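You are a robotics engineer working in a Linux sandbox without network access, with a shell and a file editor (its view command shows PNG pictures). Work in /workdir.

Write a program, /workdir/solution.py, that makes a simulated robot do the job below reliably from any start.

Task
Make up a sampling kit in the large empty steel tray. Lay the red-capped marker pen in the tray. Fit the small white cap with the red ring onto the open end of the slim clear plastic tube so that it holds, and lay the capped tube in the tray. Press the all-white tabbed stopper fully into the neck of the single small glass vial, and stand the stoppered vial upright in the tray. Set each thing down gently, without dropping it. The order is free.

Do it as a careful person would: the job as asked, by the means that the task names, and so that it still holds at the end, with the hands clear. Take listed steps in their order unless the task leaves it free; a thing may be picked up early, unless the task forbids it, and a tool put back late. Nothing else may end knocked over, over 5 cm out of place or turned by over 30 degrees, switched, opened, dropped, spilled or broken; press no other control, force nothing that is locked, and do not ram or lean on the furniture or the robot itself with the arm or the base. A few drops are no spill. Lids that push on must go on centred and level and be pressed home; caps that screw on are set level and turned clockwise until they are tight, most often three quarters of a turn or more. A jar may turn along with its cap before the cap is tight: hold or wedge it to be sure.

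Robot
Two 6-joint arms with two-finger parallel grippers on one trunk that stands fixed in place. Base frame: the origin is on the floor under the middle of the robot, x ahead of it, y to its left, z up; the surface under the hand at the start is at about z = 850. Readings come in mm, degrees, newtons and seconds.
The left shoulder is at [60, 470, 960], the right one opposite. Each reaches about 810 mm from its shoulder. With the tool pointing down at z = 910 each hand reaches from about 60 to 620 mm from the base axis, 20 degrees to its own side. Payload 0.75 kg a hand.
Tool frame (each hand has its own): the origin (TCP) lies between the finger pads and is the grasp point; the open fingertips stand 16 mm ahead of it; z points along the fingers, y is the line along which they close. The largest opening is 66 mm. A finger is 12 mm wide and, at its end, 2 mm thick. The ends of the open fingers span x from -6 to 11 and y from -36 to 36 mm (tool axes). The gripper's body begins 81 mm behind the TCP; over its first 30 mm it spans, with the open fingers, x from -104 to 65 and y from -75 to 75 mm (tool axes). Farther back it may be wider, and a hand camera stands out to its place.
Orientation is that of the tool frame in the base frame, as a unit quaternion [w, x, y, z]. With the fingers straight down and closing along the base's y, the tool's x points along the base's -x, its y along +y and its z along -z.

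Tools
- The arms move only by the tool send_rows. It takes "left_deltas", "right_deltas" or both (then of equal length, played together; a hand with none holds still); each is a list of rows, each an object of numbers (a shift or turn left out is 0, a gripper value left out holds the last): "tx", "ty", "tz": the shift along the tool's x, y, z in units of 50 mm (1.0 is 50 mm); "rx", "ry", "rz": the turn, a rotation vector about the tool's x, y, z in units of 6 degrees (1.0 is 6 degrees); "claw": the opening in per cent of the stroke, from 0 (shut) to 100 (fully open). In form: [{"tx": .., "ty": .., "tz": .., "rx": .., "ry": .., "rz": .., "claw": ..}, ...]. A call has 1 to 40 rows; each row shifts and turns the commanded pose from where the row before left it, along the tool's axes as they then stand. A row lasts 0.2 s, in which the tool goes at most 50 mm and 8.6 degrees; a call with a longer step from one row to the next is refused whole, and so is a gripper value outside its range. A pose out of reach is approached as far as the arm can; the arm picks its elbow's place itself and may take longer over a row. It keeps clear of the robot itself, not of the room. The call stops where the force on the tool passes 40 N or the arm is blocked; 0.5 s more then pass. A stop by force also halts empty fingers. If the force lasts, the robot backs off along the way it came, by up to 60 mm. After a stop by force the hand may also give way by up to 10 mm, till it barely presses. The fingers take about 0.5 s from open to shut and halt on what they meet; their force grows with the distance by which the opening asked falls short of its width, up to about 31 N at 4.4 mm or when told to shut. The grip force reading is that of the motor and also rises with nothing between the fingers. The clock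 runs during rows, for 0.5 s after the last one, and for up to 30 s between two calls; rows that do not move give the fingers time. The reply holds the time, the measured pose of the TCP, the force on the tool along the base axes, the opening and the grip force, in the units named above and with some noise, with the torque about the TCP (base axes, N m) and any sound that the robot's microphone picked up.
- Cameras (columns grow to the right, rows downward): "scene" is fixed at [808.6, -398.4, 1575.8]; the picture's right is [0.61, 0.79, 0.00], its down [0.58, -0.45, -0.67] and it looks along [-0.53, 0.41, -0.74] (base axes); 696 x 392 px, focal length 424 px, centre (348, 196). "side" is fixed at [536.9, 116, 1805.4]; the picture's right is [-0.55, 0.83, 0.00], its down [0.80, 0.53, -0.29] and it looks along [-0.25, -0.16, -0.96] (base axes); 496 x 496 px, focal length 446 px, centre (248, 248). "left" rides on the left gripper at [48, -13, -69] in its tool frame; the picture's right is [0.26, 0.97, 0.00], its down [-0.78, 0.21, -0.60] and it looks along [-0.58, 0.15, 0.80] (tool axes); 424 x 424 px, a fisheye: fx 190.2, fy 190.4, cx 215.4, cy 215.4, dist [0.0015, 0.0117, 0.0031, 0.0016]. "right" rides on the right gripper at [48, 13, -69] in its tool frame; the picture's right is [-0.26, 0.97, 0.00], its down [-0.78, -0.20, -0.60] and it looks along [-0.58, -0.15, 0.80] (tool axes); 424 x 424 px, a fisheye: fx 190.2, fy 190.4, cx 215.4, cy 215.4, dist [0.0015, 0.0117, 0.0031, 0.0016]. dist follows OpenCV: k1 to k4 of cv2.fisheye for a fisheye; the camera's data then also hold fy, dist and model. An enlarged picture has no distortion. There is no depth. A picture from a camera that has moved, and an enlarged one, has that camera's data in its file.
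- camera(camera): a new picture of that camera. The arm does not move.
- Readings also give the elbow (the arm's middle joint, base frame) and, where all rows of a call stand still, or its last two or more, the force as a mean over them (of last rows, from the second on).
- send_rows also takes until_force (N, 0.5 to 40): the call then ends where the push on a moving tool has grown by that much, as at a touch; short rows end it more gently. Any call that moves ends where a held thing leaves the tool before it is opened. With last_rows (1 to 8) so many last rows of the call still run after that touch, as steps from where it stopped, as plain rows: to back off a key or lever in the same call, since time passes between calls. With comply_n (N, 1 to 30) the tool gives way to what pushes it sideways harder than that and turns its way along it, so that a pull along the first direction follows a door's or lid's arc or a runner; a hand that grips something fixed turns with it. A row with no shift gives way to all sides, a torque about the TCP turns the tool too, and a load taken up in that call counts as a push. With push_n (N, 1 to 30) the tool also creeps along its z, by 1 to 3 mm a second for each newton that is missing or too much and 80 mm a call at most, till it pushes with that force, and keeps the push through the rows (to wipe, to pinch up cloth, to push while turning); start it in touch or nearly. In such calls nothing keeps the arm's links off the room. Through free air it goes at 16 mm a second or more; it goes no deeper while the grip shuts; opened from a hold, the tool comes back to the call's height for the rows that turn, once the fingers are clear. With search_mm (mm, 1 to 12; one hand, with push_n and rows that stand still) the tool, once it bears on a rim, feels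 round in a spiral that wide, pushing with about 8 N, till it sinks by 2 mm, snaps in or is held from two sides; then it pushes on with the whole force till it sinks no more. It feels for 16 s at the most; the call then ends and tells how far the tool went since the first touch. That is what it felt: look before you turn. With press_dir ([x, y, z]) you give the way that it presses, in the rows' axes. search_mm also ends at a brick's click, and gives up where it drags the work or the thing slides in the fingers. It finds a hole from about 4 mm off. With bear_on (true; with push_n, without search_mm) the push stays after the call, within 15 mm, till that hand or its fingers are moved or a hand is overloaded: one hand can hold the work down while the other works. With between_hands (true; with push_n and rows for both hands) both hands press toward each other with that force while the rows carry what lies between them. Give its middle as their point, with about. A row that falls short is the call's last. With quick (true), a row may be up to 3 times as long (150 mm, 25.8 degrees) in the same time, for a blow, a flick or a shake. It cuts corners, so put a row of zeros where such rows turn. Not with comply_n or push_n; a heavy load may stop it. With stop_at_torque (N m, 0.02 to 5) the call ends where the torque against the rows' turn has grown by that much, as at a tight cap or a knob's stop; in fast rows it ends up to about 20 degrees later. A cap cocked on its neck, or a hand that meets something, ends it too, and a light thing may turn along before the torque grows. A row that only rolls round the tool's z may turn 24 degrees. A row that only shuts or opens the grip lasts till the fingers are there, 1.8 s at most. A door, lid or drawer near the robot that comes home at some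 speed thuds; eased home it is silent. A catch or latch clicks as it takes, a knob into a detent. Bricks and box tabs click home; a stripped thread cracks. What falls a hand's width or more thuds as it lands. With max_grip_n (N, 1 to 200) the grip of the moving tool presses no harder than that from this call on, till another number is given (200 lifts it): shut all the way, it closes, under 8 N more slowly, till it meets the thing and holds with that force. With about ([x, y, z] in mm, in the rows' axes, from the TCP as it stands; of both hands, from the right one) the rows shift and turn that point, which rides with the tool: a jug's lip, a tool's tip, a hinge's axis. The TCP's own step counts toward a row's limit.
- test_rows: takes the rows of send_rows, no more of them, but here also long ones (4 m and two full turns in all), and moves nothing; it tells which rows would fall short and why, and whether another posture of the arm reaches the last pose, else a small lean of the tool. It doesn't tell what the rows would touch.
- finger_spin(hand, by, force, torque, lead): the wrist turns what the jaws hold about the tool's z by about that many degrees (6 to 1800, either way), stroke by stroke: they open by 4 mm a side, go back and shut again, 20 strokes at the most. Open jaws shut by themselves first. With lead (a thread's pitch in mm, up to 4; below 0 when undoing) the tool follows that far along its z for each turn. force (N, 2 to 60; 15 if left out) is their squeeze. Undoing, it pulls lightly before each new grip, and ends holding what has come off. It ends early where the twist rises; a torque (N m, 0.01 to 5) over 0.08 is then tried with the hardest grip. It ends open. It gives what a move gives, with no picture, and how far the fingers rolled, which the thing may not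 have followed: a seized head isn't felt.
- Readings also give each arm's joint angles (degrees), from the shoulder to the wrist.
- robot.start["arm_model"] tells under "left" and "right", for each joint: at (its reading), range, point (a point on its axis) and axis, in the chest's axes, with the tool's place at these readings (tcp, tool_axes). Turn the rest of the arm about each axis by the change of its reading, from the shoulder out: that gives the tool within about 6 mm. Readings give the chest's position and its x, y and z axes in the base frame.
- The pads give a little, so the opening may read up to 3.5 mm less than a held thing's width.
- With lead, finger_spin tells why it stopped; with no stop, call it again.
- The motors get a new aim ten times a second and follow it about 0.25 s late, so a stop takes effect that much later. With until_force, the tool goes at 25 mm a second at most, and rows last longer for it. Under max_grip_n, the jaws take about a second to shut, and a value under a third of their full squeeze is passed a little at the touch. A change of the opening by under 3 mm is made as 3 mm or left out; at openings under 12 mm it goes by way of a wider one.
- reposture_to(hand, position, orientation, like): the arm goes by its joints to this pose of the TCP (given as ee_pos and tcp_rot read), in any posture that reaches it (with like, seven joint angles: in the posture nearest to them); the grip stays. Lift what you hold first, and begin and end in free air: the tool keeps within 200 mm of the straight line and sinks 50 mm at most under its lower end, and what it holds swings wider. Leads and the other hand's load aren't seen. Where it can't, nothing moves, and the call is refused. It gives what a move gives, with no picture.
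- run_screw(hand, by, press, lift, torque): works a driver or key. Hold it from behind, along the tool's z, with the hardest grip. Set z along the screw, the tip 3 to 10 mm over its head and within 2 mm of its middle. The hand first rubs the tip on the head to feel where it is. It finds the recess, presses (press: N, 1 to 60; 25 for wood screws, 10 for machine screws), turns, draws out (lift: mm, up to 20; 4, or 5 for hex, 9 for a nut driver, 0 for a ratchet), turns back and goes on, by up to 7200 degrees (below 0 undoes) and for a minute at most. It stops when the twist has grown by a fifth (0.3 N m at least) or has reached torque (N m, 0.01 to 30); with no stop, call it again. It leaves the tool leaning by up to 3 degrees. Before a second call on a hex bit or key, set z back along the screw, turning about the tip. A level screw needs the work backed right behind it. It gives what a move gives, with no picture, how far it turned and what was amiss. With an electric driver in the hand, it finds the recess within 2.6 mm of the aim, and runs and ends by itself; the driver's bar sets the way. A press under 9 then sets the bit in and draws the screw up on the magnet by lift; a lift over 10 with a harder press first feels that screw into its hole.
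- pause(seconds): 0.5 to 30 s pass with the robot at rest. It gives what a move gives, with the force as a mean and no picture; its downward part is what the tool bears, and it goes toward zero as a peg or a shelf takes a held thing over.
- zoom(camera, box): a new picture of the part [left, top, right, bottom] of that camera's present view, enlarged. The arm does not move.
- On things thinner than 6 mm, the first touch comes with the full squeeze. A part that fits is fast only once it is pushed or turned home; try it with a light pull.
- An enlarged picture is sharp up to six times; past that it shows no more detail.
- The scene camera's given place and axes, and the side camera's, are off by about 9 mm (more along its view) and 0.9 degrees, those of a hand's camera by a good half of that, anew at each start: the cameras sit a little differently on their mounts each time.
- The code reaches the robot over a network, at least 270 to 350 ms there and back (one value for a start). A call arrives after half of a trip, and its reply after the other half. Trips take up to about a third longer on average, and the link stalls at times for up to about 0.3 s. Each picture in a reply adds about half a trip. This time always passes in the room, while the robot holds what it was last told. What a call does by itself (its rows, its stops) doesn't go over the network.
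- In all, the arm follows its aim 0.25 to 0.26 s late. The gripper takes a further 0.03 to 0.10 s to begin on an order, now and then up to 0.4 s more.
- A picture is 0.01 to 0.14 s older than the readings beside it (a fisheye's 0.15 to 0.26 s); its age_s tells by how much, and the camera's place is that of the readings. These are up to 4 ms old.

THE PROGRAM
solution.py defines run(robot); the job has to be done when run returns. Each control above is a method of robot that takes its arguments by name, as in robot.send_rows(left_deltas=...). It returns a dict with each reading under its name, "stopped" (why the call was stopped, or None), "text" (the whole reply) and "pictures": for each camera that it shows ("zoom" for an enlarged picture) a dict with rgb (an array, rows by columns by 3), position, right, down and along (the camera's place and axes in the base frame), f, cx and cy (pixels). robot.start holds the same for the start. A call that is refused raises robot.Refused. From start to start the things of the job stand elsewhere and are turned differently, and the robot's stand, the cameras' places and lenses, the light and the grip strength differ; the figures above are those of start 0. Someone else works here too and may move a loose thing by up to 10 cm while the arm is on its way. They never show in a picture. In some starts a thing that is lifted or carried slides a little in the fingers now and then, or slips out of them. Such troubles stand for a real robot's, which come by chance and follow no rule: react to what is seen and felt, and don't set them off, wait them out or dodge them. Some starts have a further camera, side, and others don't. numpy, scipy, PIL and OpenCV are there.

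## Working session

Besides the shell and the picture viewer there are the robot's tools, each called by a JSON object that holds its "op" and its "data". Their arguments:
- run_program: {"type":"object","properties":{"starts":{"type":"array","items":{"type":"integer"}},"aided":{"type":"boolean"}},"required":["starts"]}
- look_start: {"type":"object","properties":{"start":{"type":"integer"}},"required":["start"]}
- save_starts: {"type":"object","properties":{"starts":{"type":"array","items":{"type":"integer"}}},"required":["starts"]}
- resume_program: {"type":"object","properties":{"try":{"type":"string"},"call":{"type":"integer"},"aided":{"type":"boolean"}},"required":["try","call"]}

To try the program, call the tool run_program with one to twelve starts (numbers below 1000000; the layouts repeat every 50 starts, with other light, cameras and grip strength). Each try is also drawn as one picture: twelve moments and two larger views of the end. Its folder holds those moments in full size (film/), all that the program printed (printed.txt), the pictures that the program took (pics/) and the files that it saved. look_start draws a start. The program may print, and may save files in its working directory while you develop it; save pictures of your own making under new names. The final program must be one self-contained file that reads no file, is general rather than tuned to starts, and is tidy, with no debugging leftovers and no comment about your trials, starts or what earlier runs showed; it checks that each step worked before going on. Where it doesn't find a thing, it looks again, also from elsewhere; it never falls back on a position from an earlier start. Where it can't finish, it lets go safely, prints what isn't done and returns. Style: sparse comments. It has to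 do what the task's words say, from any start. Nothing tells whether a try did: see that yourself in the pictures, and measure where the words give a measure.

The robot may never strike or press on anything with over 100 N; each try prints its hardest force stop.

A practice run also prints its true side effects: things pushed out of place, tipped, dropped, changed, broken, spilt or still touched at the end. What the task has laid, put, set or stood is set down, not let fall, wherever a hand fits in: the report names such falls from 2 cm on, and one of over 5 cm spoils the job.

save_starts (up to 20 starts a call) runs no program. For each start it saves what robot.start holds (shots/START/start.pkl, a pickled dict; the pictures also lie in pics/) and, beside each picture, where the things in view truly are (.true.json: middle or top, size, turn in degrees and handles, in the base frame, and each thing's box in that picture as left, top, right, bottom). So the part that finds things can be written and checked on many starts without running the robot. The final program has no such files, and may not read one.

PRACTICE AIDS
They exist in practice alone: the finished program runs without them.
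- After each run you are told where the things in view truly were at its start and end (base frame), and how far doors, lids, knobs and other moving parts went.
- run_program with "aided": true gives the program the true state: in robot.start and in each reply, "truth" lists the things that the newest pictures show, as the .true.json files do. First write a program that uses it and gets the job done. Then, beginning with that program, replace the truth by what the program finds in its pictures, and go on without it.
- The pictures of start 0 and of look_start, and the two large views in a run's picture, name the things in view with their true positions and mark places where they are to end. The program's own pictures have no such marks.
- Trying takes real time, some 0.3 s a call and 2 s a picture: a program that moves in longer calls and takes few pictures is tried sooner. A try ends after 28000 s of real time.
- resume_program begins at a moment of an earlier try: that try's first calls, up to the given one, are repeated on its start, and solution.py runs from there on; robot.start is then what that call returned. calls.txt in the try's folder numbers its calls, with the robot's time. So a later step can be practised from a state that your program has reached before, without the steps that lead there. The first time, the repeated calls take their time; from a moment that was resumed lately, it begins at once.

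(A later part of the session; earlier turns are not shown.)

```bash
cd /workdir; cat src/40* src/60*
```

```text
# The arms. The hand's frame has the tool's axes and lies midway between the fingertips.

STROKE = 66.0


class Chain:
    """An arm's joints: azimuth, lean of the upper arm, elbow, forearm roll, wrist pitch and wrist roll."""
    LOW = np.array([-150, -60, 35, -150, 16, -165])
    HIGH = np.array([150, 76, 155, 150, 118, 165])
    STIFFNESS = np.array([1.2, 3.7, 4.5, 1.0, 1.5, 0.3])

    def __init__(self, start, side):
        model = start['arm_model'][side]
        points = np.array([model['point'][k] for k in (1, 3, 5)] + [model['tcp']]) + start['chest position']
        self.shoulder = points[0]
        self.upper, self.fore, self.hand = np.linalg.norm(np.diff(points, axis=0), axis=1)

    def links(self, q):
        """Axes and far end of the upper arm, the forearm and the hand."""
        upper = Rotation.from_euler('ZY', q[..., :2], degrees=True).as_matrix()
        fore = upper @ turn(q[..., 2:3] * [0, 1, 0])
        hand = fore @ Rotation.from_euler('ZYZ', q[..., 3:], degrees=True).as_matrix()
        elbow = self.shoulder + self.upper * upper[..., 2]
        wrist = elbow + self.fore * fore[..., 2]
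        return (upper, elbow), (fore, wrist), (hand, wrist + self.hand * hand[..., 2])

    def forward(self, q):
        return pose(*self.links(q)[2][::-1])

    def solve(self, place):
        x, y, z = np.moveaxis(place[..., :3, 3] - self.hand * place[..., :3, 2] - self.shoulder, -1, 0)
        cosine = (x * x + y * y + z * z - self.upper ** 2 - self.fore ** 2) / (2 * self.upper * self.fore)
        bend, azimuth = np.arccos(np.clip(cosine, -1, 0.9)), np.arctan2(y, x)
        lean = np.arctan2(np.hypot(x, y), z) - np.arctan2(np.sin(bend), self.upper / self.fore + np.cos(bend))
        fore = Rotation.from_euler('ZY', np.stack([azimuth, lean + bend], -1)).as_matrix()
        m = np.swapaxes(fore, -1, -2) @ place[..., :3, :3]
        return np.degrees(np.stack([azimuth, lean, bend, np.arctan2(m[..., 1, 2], m[..., 0, 2]),
                                    np.arccos(np.clip(m[..., 2, 2], -1, 1)),
                                    np.arctan2(m[..., 2, 1], -m[..., 2, 0])], -1))

    def allows(self, q, margin=0):
        return np.all((q > self.LOW + margin) & (q < self.HIGH - margin), -1)

    def play(self, q):
        """By how much each joint's command leads it at rest, and by how much more when it moves."""
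        radius = np.linalg.norm((self.links(q)[1][1] - self.shoulder)[:2])
        return (np.array([0, (240 - radius) / 260, 0, 0, 0, 0]),
                np.array([0.11, np.interp(radius, [270, 440], [0.78, 1.08]), 0.33, 0.1, 0.1, 0.1]))


class Trouble(Exception):
    pass


class Arm:
    # How far the true joints (degrees), fingertips (mm) and camera axes (degrees) may be from those read.
    DOUBT = np.array([2.5, 2.5, 2.5, 4, 3, 4, 1.5, 1.5, 1.5, 0.6, 0.6, 0.6])

    def __init__(self, robot, side, things):
        self.robot, self.side, self.things = robot, side, things
        self.chain, self.lens = Chain(robot.start, side), robot.start['pictures'][side]
        self.errors, self.load, self.held, self.beside, self.snapped = np.zeros(12), None, None, np.zeros((1, 4)), False
        self.note(robot.start)
        self.mount = inverse(self.hand) @ given_place(self.lens)

    def note(self, reply):
        axes = Rotation.from_quat(np.roll(reply[self.side + '_tcp_rot'], -1)).as_matrix()
        self.joints = self.chain.solve(pose(reply[self.side + '_ee_pos'], axes))
        self.width = reply[self.side + '_width']
        self.snapped |= 'snap' in str(reply.get('heard'))
        self.force = np.array(reply.get(self.side + '_mean force', reply[self.side + '_force']))

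    @staticmethod
    def tips(errors):
        return pose(errors[6:9] + [2.8, 0, 15], turn(errors[9:]))

    def hand_at(self, joints, errors=None):
        errors = self.errors if errors is None else errors
        return self.chain.forward(joints + errors[:6]) @ self.tips(errors)

    def joints_for(self, hand):
        return self.chain.solve(hand @ inverse(self.tips(self.errors))) - self.errors[:6]

    @property
    def hand(self):
        return self.hand_at(self.joints)

    def send(self, rows):
        for first in range(0, len(rows), 40):
            reply = self.robot.send_rows(**{self.side + '_deltas': rows[first:first + 40]})
            self.note(reply)
            if reply['stopped']:
                break
        return reply

    def rows(self, aims):
        """Rows through these joint angles, starting at the first, with long steps divided."""
        aims = np.array(aims)
        while True:
            places = self.chain.forward(aims)
            steps = inverse(places[:-1]) @ places[1:]
            shifts, turns = steps[:, :3, 3] / 50, turn_of(steps[:, :3, :3]) / 6
            long = np.flatnonzero((np.linalg.norm(shifts, axis=1) > 0.85) | (np.linalg.norm(turns, axis=1) > 1.35))
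            if not len(long):
                return [dict(zip(('tx', 'ty', 'tz', 'rx', 'ry', 'rz'), row))
                        for row in np.hstack([shifts, turns]).tolist()]
            aims = np.insert(aims, long + 1, (aims[long] + aims[long + 1]) / 2, 0)

    def follow(self, path):
        """Leads each joint by its friction's play, then eases off so that the next move starts from slack."""
        aims = [self.joints + self.chain.play(self.joints)[0]]
        for before, q in zip([self.joints, *path], path):
            sag, play = self.chain.play(q)
            aims.append(q + sag + play * np.clip((q - before) / 0.1, -1, 1))
        reply = self.send(self.rows(aims + aims[-1:] * 3 + [q + sag]))
        if reply['stopped']:
            raise Trouble(f'the {self.side} arm stopped: {reply["stopped"]}')

    def straight(self, goal, step):
        start = self.hand
        shift, rotation = goal[:3, 3] - start[:3, 3], turn_of(goal[:3, :3] @ start[:3, :3].T)
        count = int(max(np.linalg.norm(shift) / step, np.linalg.norm(rotation) / 4)) + 1
        share = np.arange(1, count + 1)[:, None] / count
        return self.joints_for(pose(start[:3, 3] + share * shift, turn(share * rotation) @ start[:3, :3]))

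    def reach(self, goal, within=None, step=15):
        for _ in range(4):
            self.follow(self.straight(goal, step))
            if within is None or np.linalg.norm(self.hand[:3, 3] - goal[:3, 3]) < within:
                break

    def sink(self, point, goal, force):
        """Lowers a point of the hand to the goal, to a push of this force, or just past a snap. Gives the height left.

        The shoulder does the lowering. The joints with little friction keep the point over the goal, and each
        joint is led by as much as it would yield to the push.
        """
        aim = base = self.joints + self.chain.play(self.joints)[0]
        bend, free, last, past_snap = self.joints[2], None, apply(self.hand, point), 0
        for _ in range(50):
            here = apply(self.hand, point)
            slopes = ((self.hand_at(self.joints + 0.1 * np.eye(6)) @ [*point, 1])[:, :3] - here) / 0.1
            yields = -np.degrees(slopes[:, 2]) / 1000 / self.chain.STIFFNESS
            lead = (aim - self.joints - sum(self.chain.play(self.joints)))[1] / yields[1]
            if here[2] < last[2] - 0.8 and (free is None or lead < free + 3):
                free = max(lead, -2)
            push, miss, last, past_snap = max(lead - (free or 0), 0), goal - here, here, past_snap + self.snapped
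            record('sink',side=self.side,miss=miss,push=push,force=self.force,lead=lead)
            if miss[2] > -0.3 or push > force or self.force[2] > 31 or past_snap > 2:
                break
            drop = min(-miss[2], np.interp(np.linalg.norm(miss[:2]), [0.7, 1.5], [1.5, 0.6])) / -slopes[1, 2]
            change = np.array([0, drop, 0.3 * (bend - self.joints[2]), 0, 0, 0])
            change[[0, 3, 4]] = np.linalg.pinv(slopes[[0, 3, 4], :2].T) @ (
                0.4 * miss[:2] - (push < 3 and lead > -5) * drop * slopes[1, :2])
            base = base + change
            before, aim = aim, base + push * yields * [1, 0, 1, 1, 1, 1]
            if self.send(self.rows([before, aim]) + [{'rz': 0.25}, {'rz': -0.25}, {}, {}])['stopped']:
                return apply(self.hand, point)[2] - goal[2]
        left = apply(self.hand, point)[2] - goal[2]
        self.send(self.rows(np.linspace(aim, self.joints + self.chain.play(self.joints)[0], 3)))
        return left

    def obstacles(self, *spared):
        return np.vstack([self.beside] + [thing.balls for thing in self.things
                                          if thing.place is not None and thing not in spared])

    def effort(self, hands, width, *spared):
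        """How awkward each pose of the hand is; infinite where it is out of reach or would touch something."""
        cost = np.full(hands.shape[:-2], np.inf)
        good = hands[..., 2, 2] < -0.1
        good[good] = self.chain.allows(self.joints_for(hands[good]), 5) if good.any() else []
        if not good.any():
            return cost
        hands = hands[good]
        q, balls = self.joints_for(hands), placed(hands, hand_balls(width))
        gaps = [BACK - balls[..., 0] + (BENCH + 100 - balls[..., 2]).clip(0) / 2]
        gaps += [np.linalg.norm(balls[..., :3] - ball[:3], axis=-1) - balls[..., 3] - ball[3] for ball in self.beside]
        for thing in self.things:
            if thing.place is not None and thing not in spared:
                gaps.append(thing.shape.distance(apply(inverse(thing.place), balls[..., :3])) - balls[..., 3])
        gap, low = np.min([np.min(gaps, 0), 3 * (balls[..., 2] - BENCH - balls[..., 3])] - 8 * (balls[..., 3] > 1), 2)
        terms = [np.degrees(np.arccos(np.clip(-hands[:, 2, 2], -1, 1))) / 40, (62 - q[:, 2]).clip(0) / 15,
                 (35 - q[:, 4]).clip(0) / 15, q[:, 3] / 150, q[:, 5] / 250, (11 - np.minimum(gap, low)).clip(0) / 4]
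        free = (gap > 3) & (low > (-12 if self.load else 3))
        free &= self.chain.allows(self.joints_for(shifted(hands @ along(-45), 20 * UP)))
        cost[good] = np.where(free, np.sum(np.square(terms), 0), np.inf)
        return cost

    def travel(self, goal, level=65, descend=True):
        """Up, across by the joints and down, with hand and load this high over the bench and clear of things."""
        end = self.joints_for(goal)
        hands = self.hand_at(np.linspace(self.joints, end, int(abs(end - self.joints).max() / 3.5) + 2))
        balls, others = hand_balls(self.width), self.obstacles()
        if self.load:
            balls = np.vstack([balls, placed(self.held, self.load.shape.balls)])
        balls = placed(hands, balls)[:, :, None]
        near = np.linalg.norm(balls[..., :2] - others[:, :2], axis=-1) < balls[..., 3] + others[:, 3] + 30
        floor = np.maximum(near * (others[:, 2] + others[:, 3] + 14), BENCH + level)
        lift = maximum_filter1d((floor - balls[..., 2] + balls[..., 3]).max((1, 2)).clip(0), 3)
        hands = shifted(hands, np.outer(lift, UP))
        if lift[0] > 3:
            self.reach(hands[0], step=20)
        self.follow(self.joints_for(hands[1:]))
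        if descend and lift[-1] > 3:
            self.reach(goal)

    def park(self):
        """Out of the other arm's way: high when empty, low over the bench with a load."""
        y = 0.85 * self.chain.shoulder[1]
        goal = pose([330, min(y, 280), BENCH + 30] if self.load else [270, y, BENCH + 220], DOWN)
        if np.linalg.norm(self.hand[:2, 3] - goal[:2, 3]) > 30 or self.hand[2, 3] < goal[2, 3] - 30:
            self.travel(goal, 30 if self.load else 100, descend=False)

    def open(self, width):
        self.send([{'claw': 100 * width / STROKE}] * 3)
        self.snapped = False

    def view(self, point=None, radius=None):
        """The hand camera's whole picture, or an enlarged one of this ball."""
        if point is None:
            picture = self.robot.camera(camera=self.side)['pictures'][self.side]
        else:
            picture = enlarged(self.robot, self.side, self.lens, self.hand @ self.mount, point, radius)
        back, eye, width, load, held = inverse(self.hand), self.mount[:3, 3], self.width, self.load, self.held

        def hides(points):
            points = apply(back, points)
            return behind_fingers(points, eye, width) | (
                load is not None and load.shape.hides(apply(inverse(held), points), apply(inverse(held), eye), 0.5))

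        return View(picture, self.hand @ self.mount, hides)


# Where the things are, and how they can be held.

SPINS = pose(axes=yawed(np.arange(0, 360, 12)))
REGION = grid([170, 680], [-400, 400], [BENCH])
ASKEW = pose([-2.2, 0, LIP - 1.1], turn([0, 43, 0]))
GLIMPSED, SEEN, FOUND = 0.3, 0.42, 0.5  # The support needed if half hidden, at a known place, and anywhere else.


def grips(heights, pitches, depth):
    """Hand poses in a thing's frame: the fingertips pass a point of its axis by depth, at a pitch to that axis."""
    height, pitch = grid(heights, [*pitches, *(-p for p in pitches if p)]).T
    return pose(np.outer(height, UP), turn(np.outer(pitch, [0, 1, 0])) @ DOWN) @ along(depth)


def resting(height, pitch=0, middle=0):
    return pose([0, 0, BENCH + height], turn([0, pitch, 0])) @ along(-middle)


def colours_at(view, points):
    pixels = view.project(points)
    return view.planes[tuple(pixels[view.holds(pixels)].astype(int).T[::-1])]


class Thing:
    """Its place is None while it is held or lost. A thing that takes a part has a second shape, with the part on."""

    def __init__(self, name, shapes, rests=(), width=None, holds=None, spins=SPINS):
        self.name, self.shapes, self.rests, self.width, self.grips, self.spins = name, shapes, rests, width, holds, spins
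        self.place, self.joined, self.pressed, self.set_down, self.propped = None, False, False, False, False

    @property
    def shape(self):
        return self.shapes[self.joined]

    @property
    def middle(self):
        return apply(self.place, self.shape.middle)

    @property
    def balls(self):
        return placed(self.place, self.shape.balls)

    @property
    def upright(self):
        return self.place[2, 2] > 0.9

    @property
    def rest(self):
        return self.place if self.propped else min(self.rests, key=lambda rest: abs(rest[2, 2] - self.place[2, 2]))

    def forget(self):
        self.place, self.set_down, self.propped = None, False, False

    def grounded(self, place):
        """The place, brought to the height of the thing's rest."""
        return shifted(place, apply(self.rest - place, self.shape.middle) * UP) if self.rests else place

    def settle(self, place):
        """Takes this place, tilted as in the nearest of the thing's rests."""
        self.place, axis = place, place[:3, 2]
        if self.rests:
            level = unit([*axis[:2], 0]) * np.hypot(*self.rest[:2, 2]) + self.rest[2, 2] * UP
            self.place = spun(place, turn_between(axis, level), self.middle)

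    def candidates(self, view, rests, taken, count=3):
        """The likeliest places of the thing in a wide view. Those on ground unlike the bench count for less."""
        shape, large = self.shape.from_afar, self.shape.radius > 40
        cell = min(100 if large else 60, (view.eye[2] - BENCH) / 6)
        spots = grid(np.arange(160 + cell / 2, 680, cell), np.arange(-400 + cell / 2, 400, cell), [0])
        turned = [pose(axes=yawed(yaw)) @ rest for rest in rests
                  for yaw in range(0, 360, 5 if large else 360 if abs(rest[2, 2]) > 0.99 else 20)]
        bench = np.median(colours_at(view, grid(range(260, 560, 20), range(-300, 300, 20), [BENCH])), 0)
        around = (shape.balls[0, 3] + 6) * SPINS[::3, :3, 0]

        def merit(item):
            points, back = (placed(item[1], shape.balls)[:, None, :3] + around).reshape(-1, 3), inverse(item[1])
            points[:, 2] = BENCH
            colours = colours_at(view, points[~shape.hides(apply(back, points), apply(back, view.eye), 3)])
            odd = np.any(abs(colours - bench)[:, :2] > [0.8, 0.08], 1)
            return item[0] * (0.6 if 4 * odd.sum() > len(odd) else 1)

        guesses, found = shifted(np.array(turned), spots[:, None]).reshape(-1, 4, 4), []
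        swept = sweep(view, shape, guesses, cell, 2.2 if large else 1, taken=taken)[:200]
        for _, place in sorted(swept, key=merit, reverse=True):
            middle = apply(place, shape.middle)
            if len(found) < count and all(np.linalg.norm(middle - apply(p, shape.middle)) > 20 for p in found):
                found.append(place)
        return [fit(view, shape, place, [5, 5, 0.01, 0.01, 0.01, 4], (4, 3, 2)) for place in found]

    def match(self, view, shape, place, doubt, taken=()):
        """A doubt under 6 mm, as from close by with much hidden, leaves the height as it is."""
        cell, heights = 24 if doubt > 12 else 12, [-3, 0, 3] if 6 <= doubt <= 12 else [0]
        expected, slack = (place, 0.1) if doubt < 6 else (self.grounded(place), 2)
        steps = cell * np.arange(-round(doubt / cell), round(doubt / cell) + 1)
        yaws = [0] if self.upright and shape.radius < 40 else np.linspace(-1, 1, 9) * min(doubt / 2, 12)
        guesses = np.array([spun(expected, yawed(yaw), apply(expected, shape.middle)) for yaw in yaws])
        guesses = shifted(guesses, grid(steps, steps, heights)[:, None]).reshape(-1, 4, 4)
        found = sweep(view, shape, guesses, cell, cell / 24 + shape.radius / 120, taken=taken)
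        return best_fit(view, shape, [place, *(guess for _, guess in found[:10])],
                        [doubt, doubt, slack, 0.5, 0.5, 4 + min(doubt / 4, 8)], expected=expected)

    def locate(self, view, doubt, wide=0, taken=()):
        """Support and pose of the best match within doubt mm of the thing's place, or of a better one within wide."""
        near = self.match(view, self.shape, self.place, doubt)
        if not wide:
            return near
        starts = [spun(self.place, yawed(yaw), self.middle) for yaw in ([0] if self.upright else [0, 180])]
        far = max((self.match(view, self.shape, self.match(view, self.shape, start, wide, taken)[1], 8)
                   for start in starts), key=lambda found: found[0])
        return far if far[0] > near[0] + 0.08 else near

    def prop(self, view):
        """Takes a raised place, as across the tray's rim, if that shows clearly better."""
        across, sight = unit(np.cross(UP, self.place[:3, 2])), view.eye - self.middle
        guesses = [shifted(spun(self.place, turn(pitch * across), self.middle), rise * sight / sight[2])
                   for pitch, rise in ((-12, 13), (0, 20), (12, 13))]
        score, place = best_fit(view, self.shape, guesses, [8, 8, 6, 4, 4, 4], (12, 8, 6, 4, 3, 2))
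        if score > self.match(view, self.shape, self.place, 8)[0] + 0.12:
            self.place, self.propped, self.set_down = place, True, False

    def recognise(self, view, needed):
        """Whether the view supports the thing this well, with or without its part. If so, it is settled there."""
        found, whole = [self.match(view, shape, self.place, 8) for shape in self.shapes], self.shapes[-1]
        joined = bool(whole.part and found[1][0] > found[0][0] - 0.07
                      and support(view, whole.part, found[1][1] @ along(whole.seat)) > GLIMPSED)
        place = found[joined][1]
        if support(view, self.shapes[joined].from_afar, place) < needed:
            return False
        self.joined, self.pressed = joined, self.pressed and joined
        self.settle(place)
        return True


def find_tab(view, stopper):
    """The stopper's pose, turned about its axis to where the tab shows."""
    return max(stopper @ pose(axes=yawed(np.arange(0, 360, 3))), key=lambda place: support(view, TAB, place))


def find_askew(view, vial):
    """The stopper's pose, if it is caught askew in the vial's neck."""
    score, place = best_fit(view, STOPPER, vial @ SPINS @ ASKEW, [1, 1, 1, 5, 5, 5], (12, 8, 6, 4, 3, 2))
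    return place if score > FOUND else None


def things_of_the_job():
    across, above = (45, 60, 75, 90, 105, 120, 135), (0, 12, 24, 36, 48, 90)
    return [Thing('tray', [TRAY], [resting(0)], holds=grips([20], (0, 20, 40), 0)),
            Thing('marker', [MARKER], [resting(9, 90)], 18, grips((-42, -20, 0, 40), across, 4.5)),
            Thing('cap', [CAP], [resting(0), resting(8.5, 87, 14), resting(28, 180)], 18,
                  grips([19.5], (*above, 132, 144), 3)),
            Thing('vial', [VIAL, STOPPERED], [resting(0), resting(12, 90, 22)], 24,
                  grips([25], (0, 15, 30, 40, 50, 90), 6)),
            Thing('stopper', [STOPPER], [resting(0), resting(8, 73, 6), resting(0) @ ASKEW], 20, grips([13], above, 3),
                  SPINS[abs(SPINS[:, 0, 0]) > 0.8]),
            Thing('tube', [TUBE, CAPPED], [resting(9.6, 89, -52)], 17.7, grips((-70, -46, -22), across, 4.5))]
```

```bash
cd /workdir; cat src/70*
```

```text
# Finding, taking and setting down.

GAP = 13  # By so much the fingers open wider than a thing.


class Bench:
    def __init__(self, robot):
        self.robot, self.things, self.calibrated, self.last_overview = robot, things_of_the_job(), False, None
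        self.tray, self.marker, self.cap, self.vial, self.stopper, self.tube = self.things
        self.arms = self.left, self.right = [Arm(robot, side, self.things) for side in ('left', 'right')]

    def overview(self, camera):
        for arm in self.arms:
            arm.park()
        self.last_overview = View(mosaic(self.robot, camera, REGION))
        return self.last_overview

    def calibrate(self):
        for arm in self.arms:
            if not learn_fingers(arm):
                arm.travel(shifted(arm.hand, [0, 60 * np.sign(arm.chain.shoulder[1]), 0]))
                if not learn_fingers(arm):
                    raise Trouble(f'the {arm.side} camera does not show the fingers')
        calibration = Calibration(self.arms, self.tray.candidates(self.overview('scene'), self.tray.rests, ())[0])
        if not calibration.run():
            raise Trouble('the looks at the tray do not agree')
        self.tray.place, self.calibrated = calibration.tray_at(calibration.errors), True

    def lost(self):
        parts = [self.cap] * self.tube.joined + [self.stopper] * self.vial.joined
        return [thing for thing in self.things if thing.place is None and thing not in parts]

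    def survey(self):
        """Has a close look at every thing, and searches for those that are not where they were."""
        self.last_overview = None
        for thing in self.things:
            if thing.place is not None:
                self.check(thing, SEEN)
        while lost := self.lost():
            self.search(lost[0])

    def wide_views(self):
        if self.last_overview:
            yield self.last_overview
        for camera in ('scene', 'side'):
            if camera in self.robot.start['pictures']:
                yield self.overview(camera)
        for x, y in grid([280, 430], [-230, -70, 70, 230]):
            arm = self.arms[int(y < 0)]
            hands = pose([x, y, BENCH + 130]) @ SPINS[:, None] @ grips([0], (15, 30), 0)
            costs = arm.effort(hands, STROKE)
            self.clear_for(arm)
            arm.travel(hands.reshape(-1, 4, 4)[costs.argmin()])
            yield arm.view()

    def leads(self, thing):
        """Places where the thing may be, from one view after another."""
        rests = [rest for rest in thing.rests if rest[2, 3] < BENCH + 40]
        for view in self.wide_views():
            taken = [ball for other in self.things if other.place is not None
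                     for ball in placed(other.locate(view, 12, 36)[1], other.shape.balls)]
            for places in zip(*(thing.candidates(view, [rest], taken) for rest in rests)):
                yield from (place for place in places if thing is self.tray or self.over_tray(thing, place, 10)
                            or placed(place, thing.shape.balls)[:, 0].max() < BACK - 10)

    def search(self, thing):
        thing.pressed = False
        for needed in (FOUND, SEEN):
            for thing.place in self.leads(thing):
                if self.check(thing, needed):
                    return
        raise Trouble(f'the {thing.name} is not to be seen')

    def check(self, thing, needed):
        """Whether a close look finds the thing near its place. If not, or if the look fails, it counts as lost."""
        found = False
        try:
            found = self.inspect(thing, needed)
        finally:
            if not found:
                thing.forget()
        return found

    def look(self, arm, thing, doubt, needed):
        """The view in which the thing was found again, if it was."""
        if thing is self.tray:
            score, place = thing.locate(view := arm.view(), doubt, 96)
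        else:
            score, place = thing.locate(view := arm.view(thing.middle, thing.shape.radius + doubt), doubt)
        if score > needed:
            thing.settle(place)
            return view

    def confirm(self, arm, thing, doubt):
        before, view = thing.middle, self.look(arm, thing, doubt, GLIMPSED if thing.shape in (MOUTH, TRAY) else SEEN)
        if not view or np.linalg.norm(thing.middle - before) > doubt + 15:
            raise Trouble(f'the {thing.name} is not where it was')
        return view

    def clear_for(self, arm):
        for other in self.arms:
            if other is not arm:
                other.park()

    def inspect(self, thing, needed):
        radius, central = thing.shape.radius, abs(thing.grips[:, 2, 3] - thing.shape.middle[2]) < 15
        hands = (thing.place @ SPINS[:, None] @ thing.grips[central] @ along(-50 - radius / 2)).reshape(-1, 4, 4)
        costs = np.array([arm.effort(hands, STROKE, thing) + self.blocked(thing, (hands @ arm.mount)[:, :3, 3]) / 4
                          for arm in self.arms])
        if not np.isfinite(costs.min()):
            return False
        side, best = np.unravel_index(costs.argmin(), costs.shape)
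        arm = self.arms[side]
        self.clear_for(arm)
        arm.travel(hands[best])
        arm.open(STROKE)
        if thing is self.tray:
            return bool(self.look(arm, thing, 12, needed))
        thing.settle(thing.locate(arm.view(thing.middle, radius + 48), 12, 48, arm.obstacles(thing))[1])
        view = arm.view(thing.middle, radius + 6)
        if radius > 40 and self.room(thing, thing.balls) < -3:
            thing.prop(view)
        if not thing.recognise(view, needed) or self.room(thing, thing.balls) < -9:
            return False
        if thing is self.stopper:
            thing.place = find_tab(view, thing.place)
        return True

    def room(self, thing, balls):
        """How far each set of balls is from all but this thing."""
        gaps = [other.shape.distance(apply(inverse(other.place), balls[..., :3])) - balls[..., 3]
                for other in self.things if other is not thing and other.place is not None]
        return np.min(gaps, (0, -1)) if gaps else np.inf

    def blocked(self, thing, eyes):
        """How deep other things reach into the line of sight from each eye."""
        rays = np.pad(unit(eyes[:, None] - thing.balls[:, :3]), ((0, 0), (0, 0), (0, 1)))
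        return np.max([-self.room(thing, thing.balls + step * rays) for step in range(10, 70, 10)], 0).clip(0)

    def places(self, thing, rest, frame, low, high, wish=16, count=20000):
        """Free resting places at random in a box of a frame, with their cost for lack of the wished room."""
        spots = RANDOM.uniform(low, high, (count, 2))
        places = frame @ pose(np.pad(spots, ((0, 0), (0, 1))), yawed(RANDOM.uniform(0, 360, count))) @ rest
        room = self.room(thing, placed(places, thing.shape.balls))
        return places[room > 5], 7 * (1 - room[room > 5] / wish).clip(0) ** 2

    def over_tray(self, thing, places, margin):
        centres = apply(inverse(self.tray.place), placed(places, thing.shape.balls)[..., :3])
        return np.all(abs(centres[..., :2]) < np.add([98, 58], margin), (-1, -2))

    def tray_places(self, thing):
        frame = pose([*self.tray.place[:2, 3], 1], yawed(heading(self.tray.place[:3, 0])))
        places, costs = self.places(thing, thing.rests[0], frame, [-85, -45], [85, 45])
        askew = places[:, :3, 2] @ frame[:3, 1]
        return places[abs(askew) < 0.3][:220], (costs + (askew / 0.4) ** 2)[abs(askew) < 0.3][:220]

    def hindrance(self, thing, places, other):
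        """For each place of the thing, how awkward it will be to lay the other in the tray beside it."""
        spots, costs = self.tray_places(other)
        hands, balls = spots[:, None, None] @ SPINS[:, None] @ other.grips, placed(spots, other.shapes[-1].balls)
        costs += np.min([arm.effort(hands, other.width + GAP, other).min((1, 2)) for arm in self.arms], 0)
        gaps = np.array([thing.shape.distance(apply(back, balls[..., :3])) - balls[..., 3] for back in inverse(places)])
        return (costs + ((22 - gaps.min(2)).clip(0) / 5) ** 2).min(1).clip(0, 50)

    def bench_places(self, thing, rest, sides=(-140, 140), wish=16):
        places, costs = self.places(thing, rest, np.eye(4), [FRONT, sides[0]], [430, sides[1]], wish, 4000)
        good = ~self.over_tray(thing, places, 5) & (placed(places, thing.shape.balls)[..., 0].min(-1) > FRONT)
        return places[good][:80], costs[good][:80]

    def plan(self, thing, goals, arms, strain=None, toll=1):
        """The cost, the arm, its grip unless it holds the thing, its next stop, and whether this stop is a goal.

        Where no good grip leads to a goal, the thing is set down on the way and taken anew, for a toll.
        """
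        holder = next((arm for arm in self.arms if arm.load is thing), None)
        holds = thing.grips if holder is None else np.concatenate([thing.grips, [inverse(holder.held)]])
        off_middle = ((holds[:, 2, 3] - thing.shape.middle[2]) / 70) ** 2

        def efforts(arm, places, costs, spins=SPINS, strains=off_middle):
            hands = places[:, None, None] @ spins[:, None] @ holds
            return arm.effort(hands, thing.width + GAP, thing) + costs[:, None, None] + strains, hands

        def options(stops, direct):
            for arm, (costs, hands) in stops.items():
                if holder is None:
                    spins = thing.spins if thing.upright else SPINS
                    taking = efforts(arm, thing.grounded(thing.place)[None], np.zeros(1), spins)[0][0]
                    spin, k = np.unravel_index((taking + costs.min((0, 1))).argmin(), taking.shape)
                    cost, grip = taking[spin, k], spins[spin] @ holds[k]
                else:
                    cost, grip, k = 0 if arm is holder else np.inf, None, -1
                stop = np.unravel_index(costs[..., k].argmin(), costs.shape[:2])
                yield cost + costs[(*stop, k)], arm, grip, hands[(*stop, k)], direct

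        ends = {arm: efforts(arm, *goals, strains=strain(holds) if strain else off_middle) for arm in arms}
        best = min(options(ends, True), key=lambda option: option[0])
        for rest in thing.rests[:2]:
            if best[0] > (3 + toll if rest is thing.rests[0] else 1000):
                spots = self.bench_places(thing, rest)
                relays = {arm: efforts(arm, *spots) for arm in self.arms if arm.load in (None, thing)}
                onward = np.min([(relays[arm][0] + ends[arm][0].min((0, 1))).min((1, 2)) for arm in arms], 0) + toll
                relays = {arm: (costs + onward[:, None, None], hands) for arm, (costs, hands) in relays.items()}
                best = min(best, *options(relays, False), key=lambda option: option[0])
        return best

    def see_held(self, arm):
        """Finds how the load lies between the fingers, also where it has slid."""
        thing, shape = arm.load, arm.load.shape
        if arm.width < thing.width - 6:
            raise Trouble(f'the {thing.name} is not in the hand')
        picture = arm.view(apply(arm.hand @ arm.held, shape.middle), shape.radius + 8).data
        view = View(picture, arm.mount, lambda points: behind_fingers(points, arm.mount[:3, 3], thing.width))

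        def match(held, reach, expected=None):
            guesses = [spun(shifted(held, [x, 0, z]), turn([0, pitch, 0]), np.array([0, 0, -4]))
                       for x, z, pitch in grid(*(np.arange(-n, n + 1, step) for n, step in zip(reach, (4, 3, 3))))]
            found = sweep(view, shape, guesses, 6, 0.5 + shape.radius / 120, level=False)
            return best_fit(view, shape, [held, *(place for _, place in found[:12])], [2, 1, 2, 2, 2.5, 2],
                            expected=expected)

        near, far = match(arm.held, (4, 3, 12), arm.held), match(arm.held, (16, 9, 36))
        shown = len(outline(view, shape, far[1])[0]) / len(outline(view, shape, arm.held)[0])
        score, held = far if far[0] * min(shown + 0.2, 1) > max(near[0] + 0.1, FOUND) else near
        if score > max(support(view, shape, arm.held) + 0.02, 0.35):
            arm.held = held

    def take(self, arm, thing, grip):
        self.clear_for(arm)
        arm.open(thing.width + GAP)
        arm.travel(thing.place @ grip @ along(-45), 55)
        self.confirm(arm, thing, 10)
        arm.reach(thing.place @ grip @ along(-22), within=2.5)
        self.confirm(arm, thing, 5)
        arm.reach(thing.place @ grip, within=1.5, step=8)
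        arm.open(0)
        held = inverse(arm.hand) @ thing.place
        arm.load, arm.held = thing, shifted(held, [0, -apply(held, grip[2, 3] * UP)[1], 0])
        thing.forget()
        arm.reach(shifted(arm.hand, 14 * UP), step=7)
        self.see_held(arm)

    def release(self, arm):
        arm.open(arm.load.width + GAP)
        arm.load = None
        arm.reach(arm.hand @ along(-45), step=10)

    def lower(self, arm, place):
        """Brings the load, which hangs over this place, down till it touches."""
        middle = arm.load.shape.middle
        self.see_held(arm)
        arm.reach(shifted(place @ inverse(arm.held), 7 * UP), within=2.5)
        if not 1 < arm.sink(apply(arm.held, middle), apply(place, middle) - 12 * UP, 5) < 18:
            raise Trouble(f'the {arm.load.name} did not touch down where it should')

    def put(self, arm, hand):
        thing, place = arm.load, hand @ arm.held
        self.clear_for(arm)
        arm.travel(shifted(hand, 30 * UP), 30)
        if self.over_tray(thing, place, 0):
            in_tray = inverse(self.tray.place) @ place
            self.confirm(arm, self.tray, 6)
            place[:2, 3] = (self.tray.place @ in_tray)[:2, 3]
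        self.lower(arm, place)
        thing.settle(arm.hand @ arm.held)
        thing.set_down = True
        self.release(arm)
        self.confirm(arm, thing, 12)

    def fetch(self, thing, goals, arms, strain=None, wait=False):
        """Gets the thing into a hand that can bring it to a goal, or with wait only to where one can take it."""
        for toll in (1, 1, 3, 3, 9, 9, 27, 27):
            cost, arm, grip, stop, direct = self.plan(thing, goals, arms, strain, toll)
            if not np.isfinite(cost):
                break
            if direct and (grip is None or wait):
                return arm, stop
            if grip is None:
                self.put(arm, stop)
            else:
                self.take(arm, thing, grip)
        raise Trouble(f'no way to move the {thing.name}')
```

```bash
cd /workdir; cat src/80*; cat tools/build.py; cat tools/d.py
```

```text
# The job.

NUDGES = (0, 0), (1.1, 0), (-1.1, 0), (0, 1.1), (0, -1.1), (2, 0), (-2, 0)


def near_mouth(holds):
    """Favours a level hand on the standing tube, close under its mouth."""
    return ((holds[:, 2, 3] + 23) / 8) ** 2 + ((holds[:, 2, 2] + 0.26) / 0.13) ** 2 - 3


def from_above(holds):
    return ((1 + holds[:, 2, 2]) / 0.1) ** 2


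class Job(Bench):
    def stowed(self, thing):
        return (thing.set_down and thing.place is not None and self.over_tray(thing, thing.place, 0)
                and abs(thing.place[2, 2] - thing.rests[0][2, 2]) < 0.2)

    def stow(self, thing):
        places, costs = self.tray_places(thing)
        if thing is self.marker and not self.stowed(self.tube):
            extra = self.hindrance(thing, places, self.tube)
            costs += extra - extra.min()
        self.put(*self.fetch(thing, (places, costs), self.arms))

    def entries(self, arm, hand, host, mouth, depth):
        """Tries again and again to bring the part this deep into the host's mouth, and yields each time that it is in."""
        def over(height):
            axes = (hand @ arm.held)[:3, :3]
            return pose(apply(host.place, mouth * UP) + height * UP,
                        turn_between(axes[:, 2], host.place[:3, 2]) @ axes) @ inverse(arm.held)

        arm.travel(over(25), 30)
        for nudge in NUDGES:
            for height, doubt in ((22, 10), (7, 4)):
                arm.reach(over(height), within=2.5, step=5)
                self.see_held(arm)
                self.confirm(arm, host, doubt)
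            aim = apply(host.place, (mouth - depth) * UP) + yawed(heading(arm.hand[:3, 0])) @ [*nudge, 0]
            if arm.sink(arm.held[:3, 3], aim, 6) < 3 or arm.snapped:
                yield
            arm.reach(shifted(arm.hand, 12 * UP), step=4)
        raise Trouble(f'the {arm.load.name} does not go in')

    def access(self, arm, part, places, seat):
        """How awkward it is for the arm to fit the part to a host at each place."""
        hands = places[:, None, None] @ SPINS[:, None] @ along(seat) @ part.grips
        return (arm.effort(hands, part.width + GAP, part, self.tube, self.vial) + from_above(part.grips)).min((1, 2))

    def stands(self, fitter):
        places, costs = self.bench_places(self.tube, resting(0, 0, -104))
        return places, costs + self.access(fitter, self.cap, places, CAP_SEAT)

    def meeting(self, holder, fitter):
        """Where to stand the tube, and the poses of both hands there."""
        places, costs = self.stands(fitter)
        stands = (places[:, None] @ SPINS).reshape(-1, 4, 4)
        costs = holder.effort(stands @ inverse(holder.held), self.tube.width) + costs.repeat(len(SPINS))
        options = []
        for k in costs.argsort()[:60]:
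            hold, hands = stands[k] @ inverse(holder.held), stands[k] @ along(CAP_SEAT) @ SPINS @ inverse(fitter.held)
            fitter.beside = placed(hold, hand_balls(self.tube.width))
            efforts = fitter.effort(hands, self.cap.width + GAP)
            options.append((costs[k] + efforts.min(), stands[k], hold, hands[efforts.argmin()]))
        cost, *poses = min(options, key=lambda option: option[0])
        if not np.isfinite(cost):
            raise Trouble('the hands cannot meet')
        return poses

    def cap_tube(self):
        """One hand stands the tube on its tip, the other presses the cap in till it snaps."""
        cap, tube = self.cap, self.tube
        roles = []
        for holder, fitter in (self.arms, self.arms[::-1]):
            places, costs = self.stands(fitter)
            seats = places @ along(CAP_SEAT), costs
            cost = self.plan(tube, (places, costs), [holder], near_mouth)[0] + self.plan(cap, seats, [fitter], from_above)[0]
            roles.append((cost, holder, fitter, seats))
        _, holder, fitter, seats = min(roles, key=lambda role: role[0])
        self.fetch(tube, self.stands(fitter), [holder], near_mouth, wait=True)
        self.fetch(cap, seats, [fitter], from_above)
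        self.fetch(tube, self.stands(fitter), [holder], near_mouth)
        stand, hold, hand = self.meeting(holder, fitter)
        holder.travel(shifted(hold, 30 * UP), 30)
        self.lower(holder, stand)
        mouth = Thing('mouth', [MOUTH])
        mouth.place = holder.hand @ holder.held
        fitter.beside = np.vstack([placed(holder.hand, hand_balls(tube.width)), placed(mouth.place, TUBE.balls)])
        for _ in self.entries(fitter, hand, mouth, 0, 6.5):
            fitter.sink(fitter.held[:3, 3], apply(mouth.place, (CAP_SEAT - 6) * UP), 22)
            if fitter.snapped:
                break
        tube.joined = True
        self.release(fitter)
        self.part_hands()

    def vial_at_hand(self, limit):
        """The arm that gets at the vial's neck best. The vial is moved if even that is more awkward than the limit."""
        def access(places):
            return np.array([self.access(arm, self.stopper, places, STOPPER_SEAT) for arm in self.arms])

        vial = self.vial
        if not vial.upright or access(vial.place[None]).min() > limit:
            places, costs = self.bench_places(vial, vial.rests[0])
            self.put(*self.fetch(vial, (places, costs + 3 * access(places).min(0)), self.arms))
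        return self.arms[access(vial.place[None]).argmin()]

    def stopper_vial(self):
        vial, stopper = self.vial, self.stopper
        self.vial_at_hand(1)
        arm, hand = self.fetch(stopper, (vial.place[None] @ along(LIP + 20), np.zeros(1)), self.arms, from_above)
        next(self.entries(arm, hand, vial, LIP, 9.5))
        self.release(arm)
        view = arm.view(vial.middle, vial.shape.radius + 8)
        if not (vial.recognise(view, SEEN) and vial.joined):
            stopper.place = find_askew(view, vial.place)
            raise Trouble('the stopper is not in the neck')

    def press_stopper(self):
        """With a fingertip on either side of the tab."""
        def handiest(hands):
            return hands[arm.effort(hands, 11, vial).argmin()]

        vial, arm = self.vial, self.vial_at_hand(2.5)
        self.clear_for(arm)
        hand = handiest(vial.place @ along(LIP) @ SPINS @ pose(axes=DOWN))
        for _ in range(3):
            arm.open(vial.width + GAP)
            for _ in range(2):
                arm.travel(shifted(hand, 28 * UP))
                seat = find_tab(self.confirm(arm, vial, 8), vial.place @ along(STOPPER_SEAT))
                hand = handiest(seat @ pose([-1, 0, 13.7], yawed([0, 180]) @ DOWN))
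            arm.open(11)
            arm.reach(shifted(hand, 10 * UP), within=1.5, step=5)
            proud = arm.sink(np.zeros(3), hand[:3, 3] - 6 * UP, 12) - 6
            arm.reach(shifted(arm.hand, 30 * UP), step=6)
            if abs(proud) < 2.5:
                vial.pressed = True
                return
        raise Trouble('the stopper is not home')

    def part_hands(self):
        max(self.arms, key=lambda arm: arm.hand[2, 3]).park()
        for arm in self.arms:
            arm.beside = np.zeros((1, 4))

    def empty_hands(self):
        """Sets down what is still held, well away from the rest."""
        for arm in self.arms:
            arm.send([{}] * 2)
            if arm.load and arm.width < arm.load.width - 6:
                arm.load = None
        if any(arm.load for arm in self.arms):
            self.part_hands()
        for arm in self.arms:
            if thing := arm.load:
                try:
                    self.put(*self.fetch(thing, self.bench_places(thing, thing.rests[0], (-340, 250), 130), [arm]))
                except Trouble:
                    self.let_go(arm)

    def let_go(self, arm):
        """Lowers the load, if there is one, as it hangs onto a free spot, and opens the fingers."""
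        if arm.load:
            balls = placed(pose(axes=DOWN) @ arm.held, arm.load.shape.balls)
            height = BENCH + 10 - min(0, *(balls[:, 2] - balls[:, 3]))
            spots = grid([330, 380], np.sign(arm.chain.shoulder[1]) * np.arange(60, 330, 30), [height])
            spot = spots[np.argmax(self.room(arm.load, placed(pose(spots), balls)))]
            self.clear_for(arm)
            arm.travel(pose(spot, DOWN), 30)
            arm.sink(np.zeros(3), spot - 40 * UP, 5)
            self.release(arm)

    def left_to_do(self):
        marker, tube, vial = self.marker, self.tube, self.vial
        steps = [('lay the marker in the tray', self.stowed(marker), lambda: self.stow(marker)),
                 ('cap the tube', tube.joined, self.cap_tube),
                 ('lay the tube in the tray', self.stowed(tube), lambda: self.stow(tube)),
                 ('put the stopper in the vial', vial.joined, self.stopper_vial),
                 ('press the stopper home', vial.pressed, self.press_stopper),
                 ('stand the vial in the tray', self.stowed(vial), lambda: self.stow(vial))]
        return {name: action for name, done, action in steps if not done}

    def work(self):
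        self.empty_hands()
        if not self.calibrated:
            self.calibrate()
        self.survey()
        for _ in range(12):
            if not (steps := self.left_to_do()):
                return [arm.park() for arm in self.arms]
            next(iter(steps.values()))()
            if not self.left_to_do():
                self.survey()
        raise Trouble('the steps do not hold')


def run(robot):
    job = Job(robot)
    for _ in range(12):
        try:
            job.work()
            return print('The kit is made up.')
        except (Trouble, robot.Refused) as trouble:
            print(f'Starting over: {trouble}.')
            say('TROUBLE',trouble)
    try:
        for arm in job.arms:
            job.let_go(arm)
    except (Trouble, robot.Refused) as trouble:
        print(f'Could not let go: {trouble}.')
    print('Not done:', '; '.join(job.left_to_do()) or 'the last check')
import sys,glob
args=[a for a in sys.argv[1:] if not a.startswith('-')]
fs=sorted(glob.glob('/workdir/src/*.py'))+args
if '--final' not in sys.argv: fs.append('/workdir/tools/harness.py')
s=''.join(open(f).read() for f in fs)
import re
if '--final' in sys.argv: s=re.sub(r'(?m)^ *(say|record)\(.*\n','',s)
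compile(s,'solution.py','exec'); open('/workdir/solution.py','w').write(s); print(len(s.splitlines()),'lines')
import sys,re,glob
# brief diag
for run in [r for a in sys.argv[1:] for r in sorted(glob.glob('/workdir/runs/'+a+'*'))]:
    print('==',run[14:]); out=[]
    for l in open(run+'/diag.txt'):
        l=l.rstrip(); w=l.split()
        if not l.startswith('#'): print(l); continue
        k=w[2]
        if k in('look','held'):
            sc=float(re.search(r' (\d\.\d\d) moved',l).group(1)); m=re.search(r'err \[(.*?)\] tilt ([\d.]+)/(\d+)',l)
            mv=re.search(r'moved \[(.*?)\]',l); mv=max(abs(float(x)) for x in mv.group(1).split()) if mv else 0
            bad=sc<.44 or (k=='held' and mv>2.5) or 'FAR' in l or (m and max(abs(float(x)) for x in m.group(1).split())>15)
            if bad: print(re.sub(r' +',' ',l))
        elif k=='sink':
            if w[4] in('6','22','12'): print(' '.join(w[:1]+w[2:9]))
        elif k=='plan':
            if 'inf' in l: print(l)
        elif k=='CHECKPOINT' or (k=='fingers' and float(w[4])>.75) or (k=='search' and not out): pass
        elif k=='STEP': out.append(1); print(w[0],w[1],l[l.index('['):][:22],end=' ')
        elif k=='cal': print(' '.join(w[:5]),'max',max(float(x) for x in re.search(r'\[(.*?)\]',l).group(1).split()))
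        else: print(re.sub(r' +',' ',l))
```

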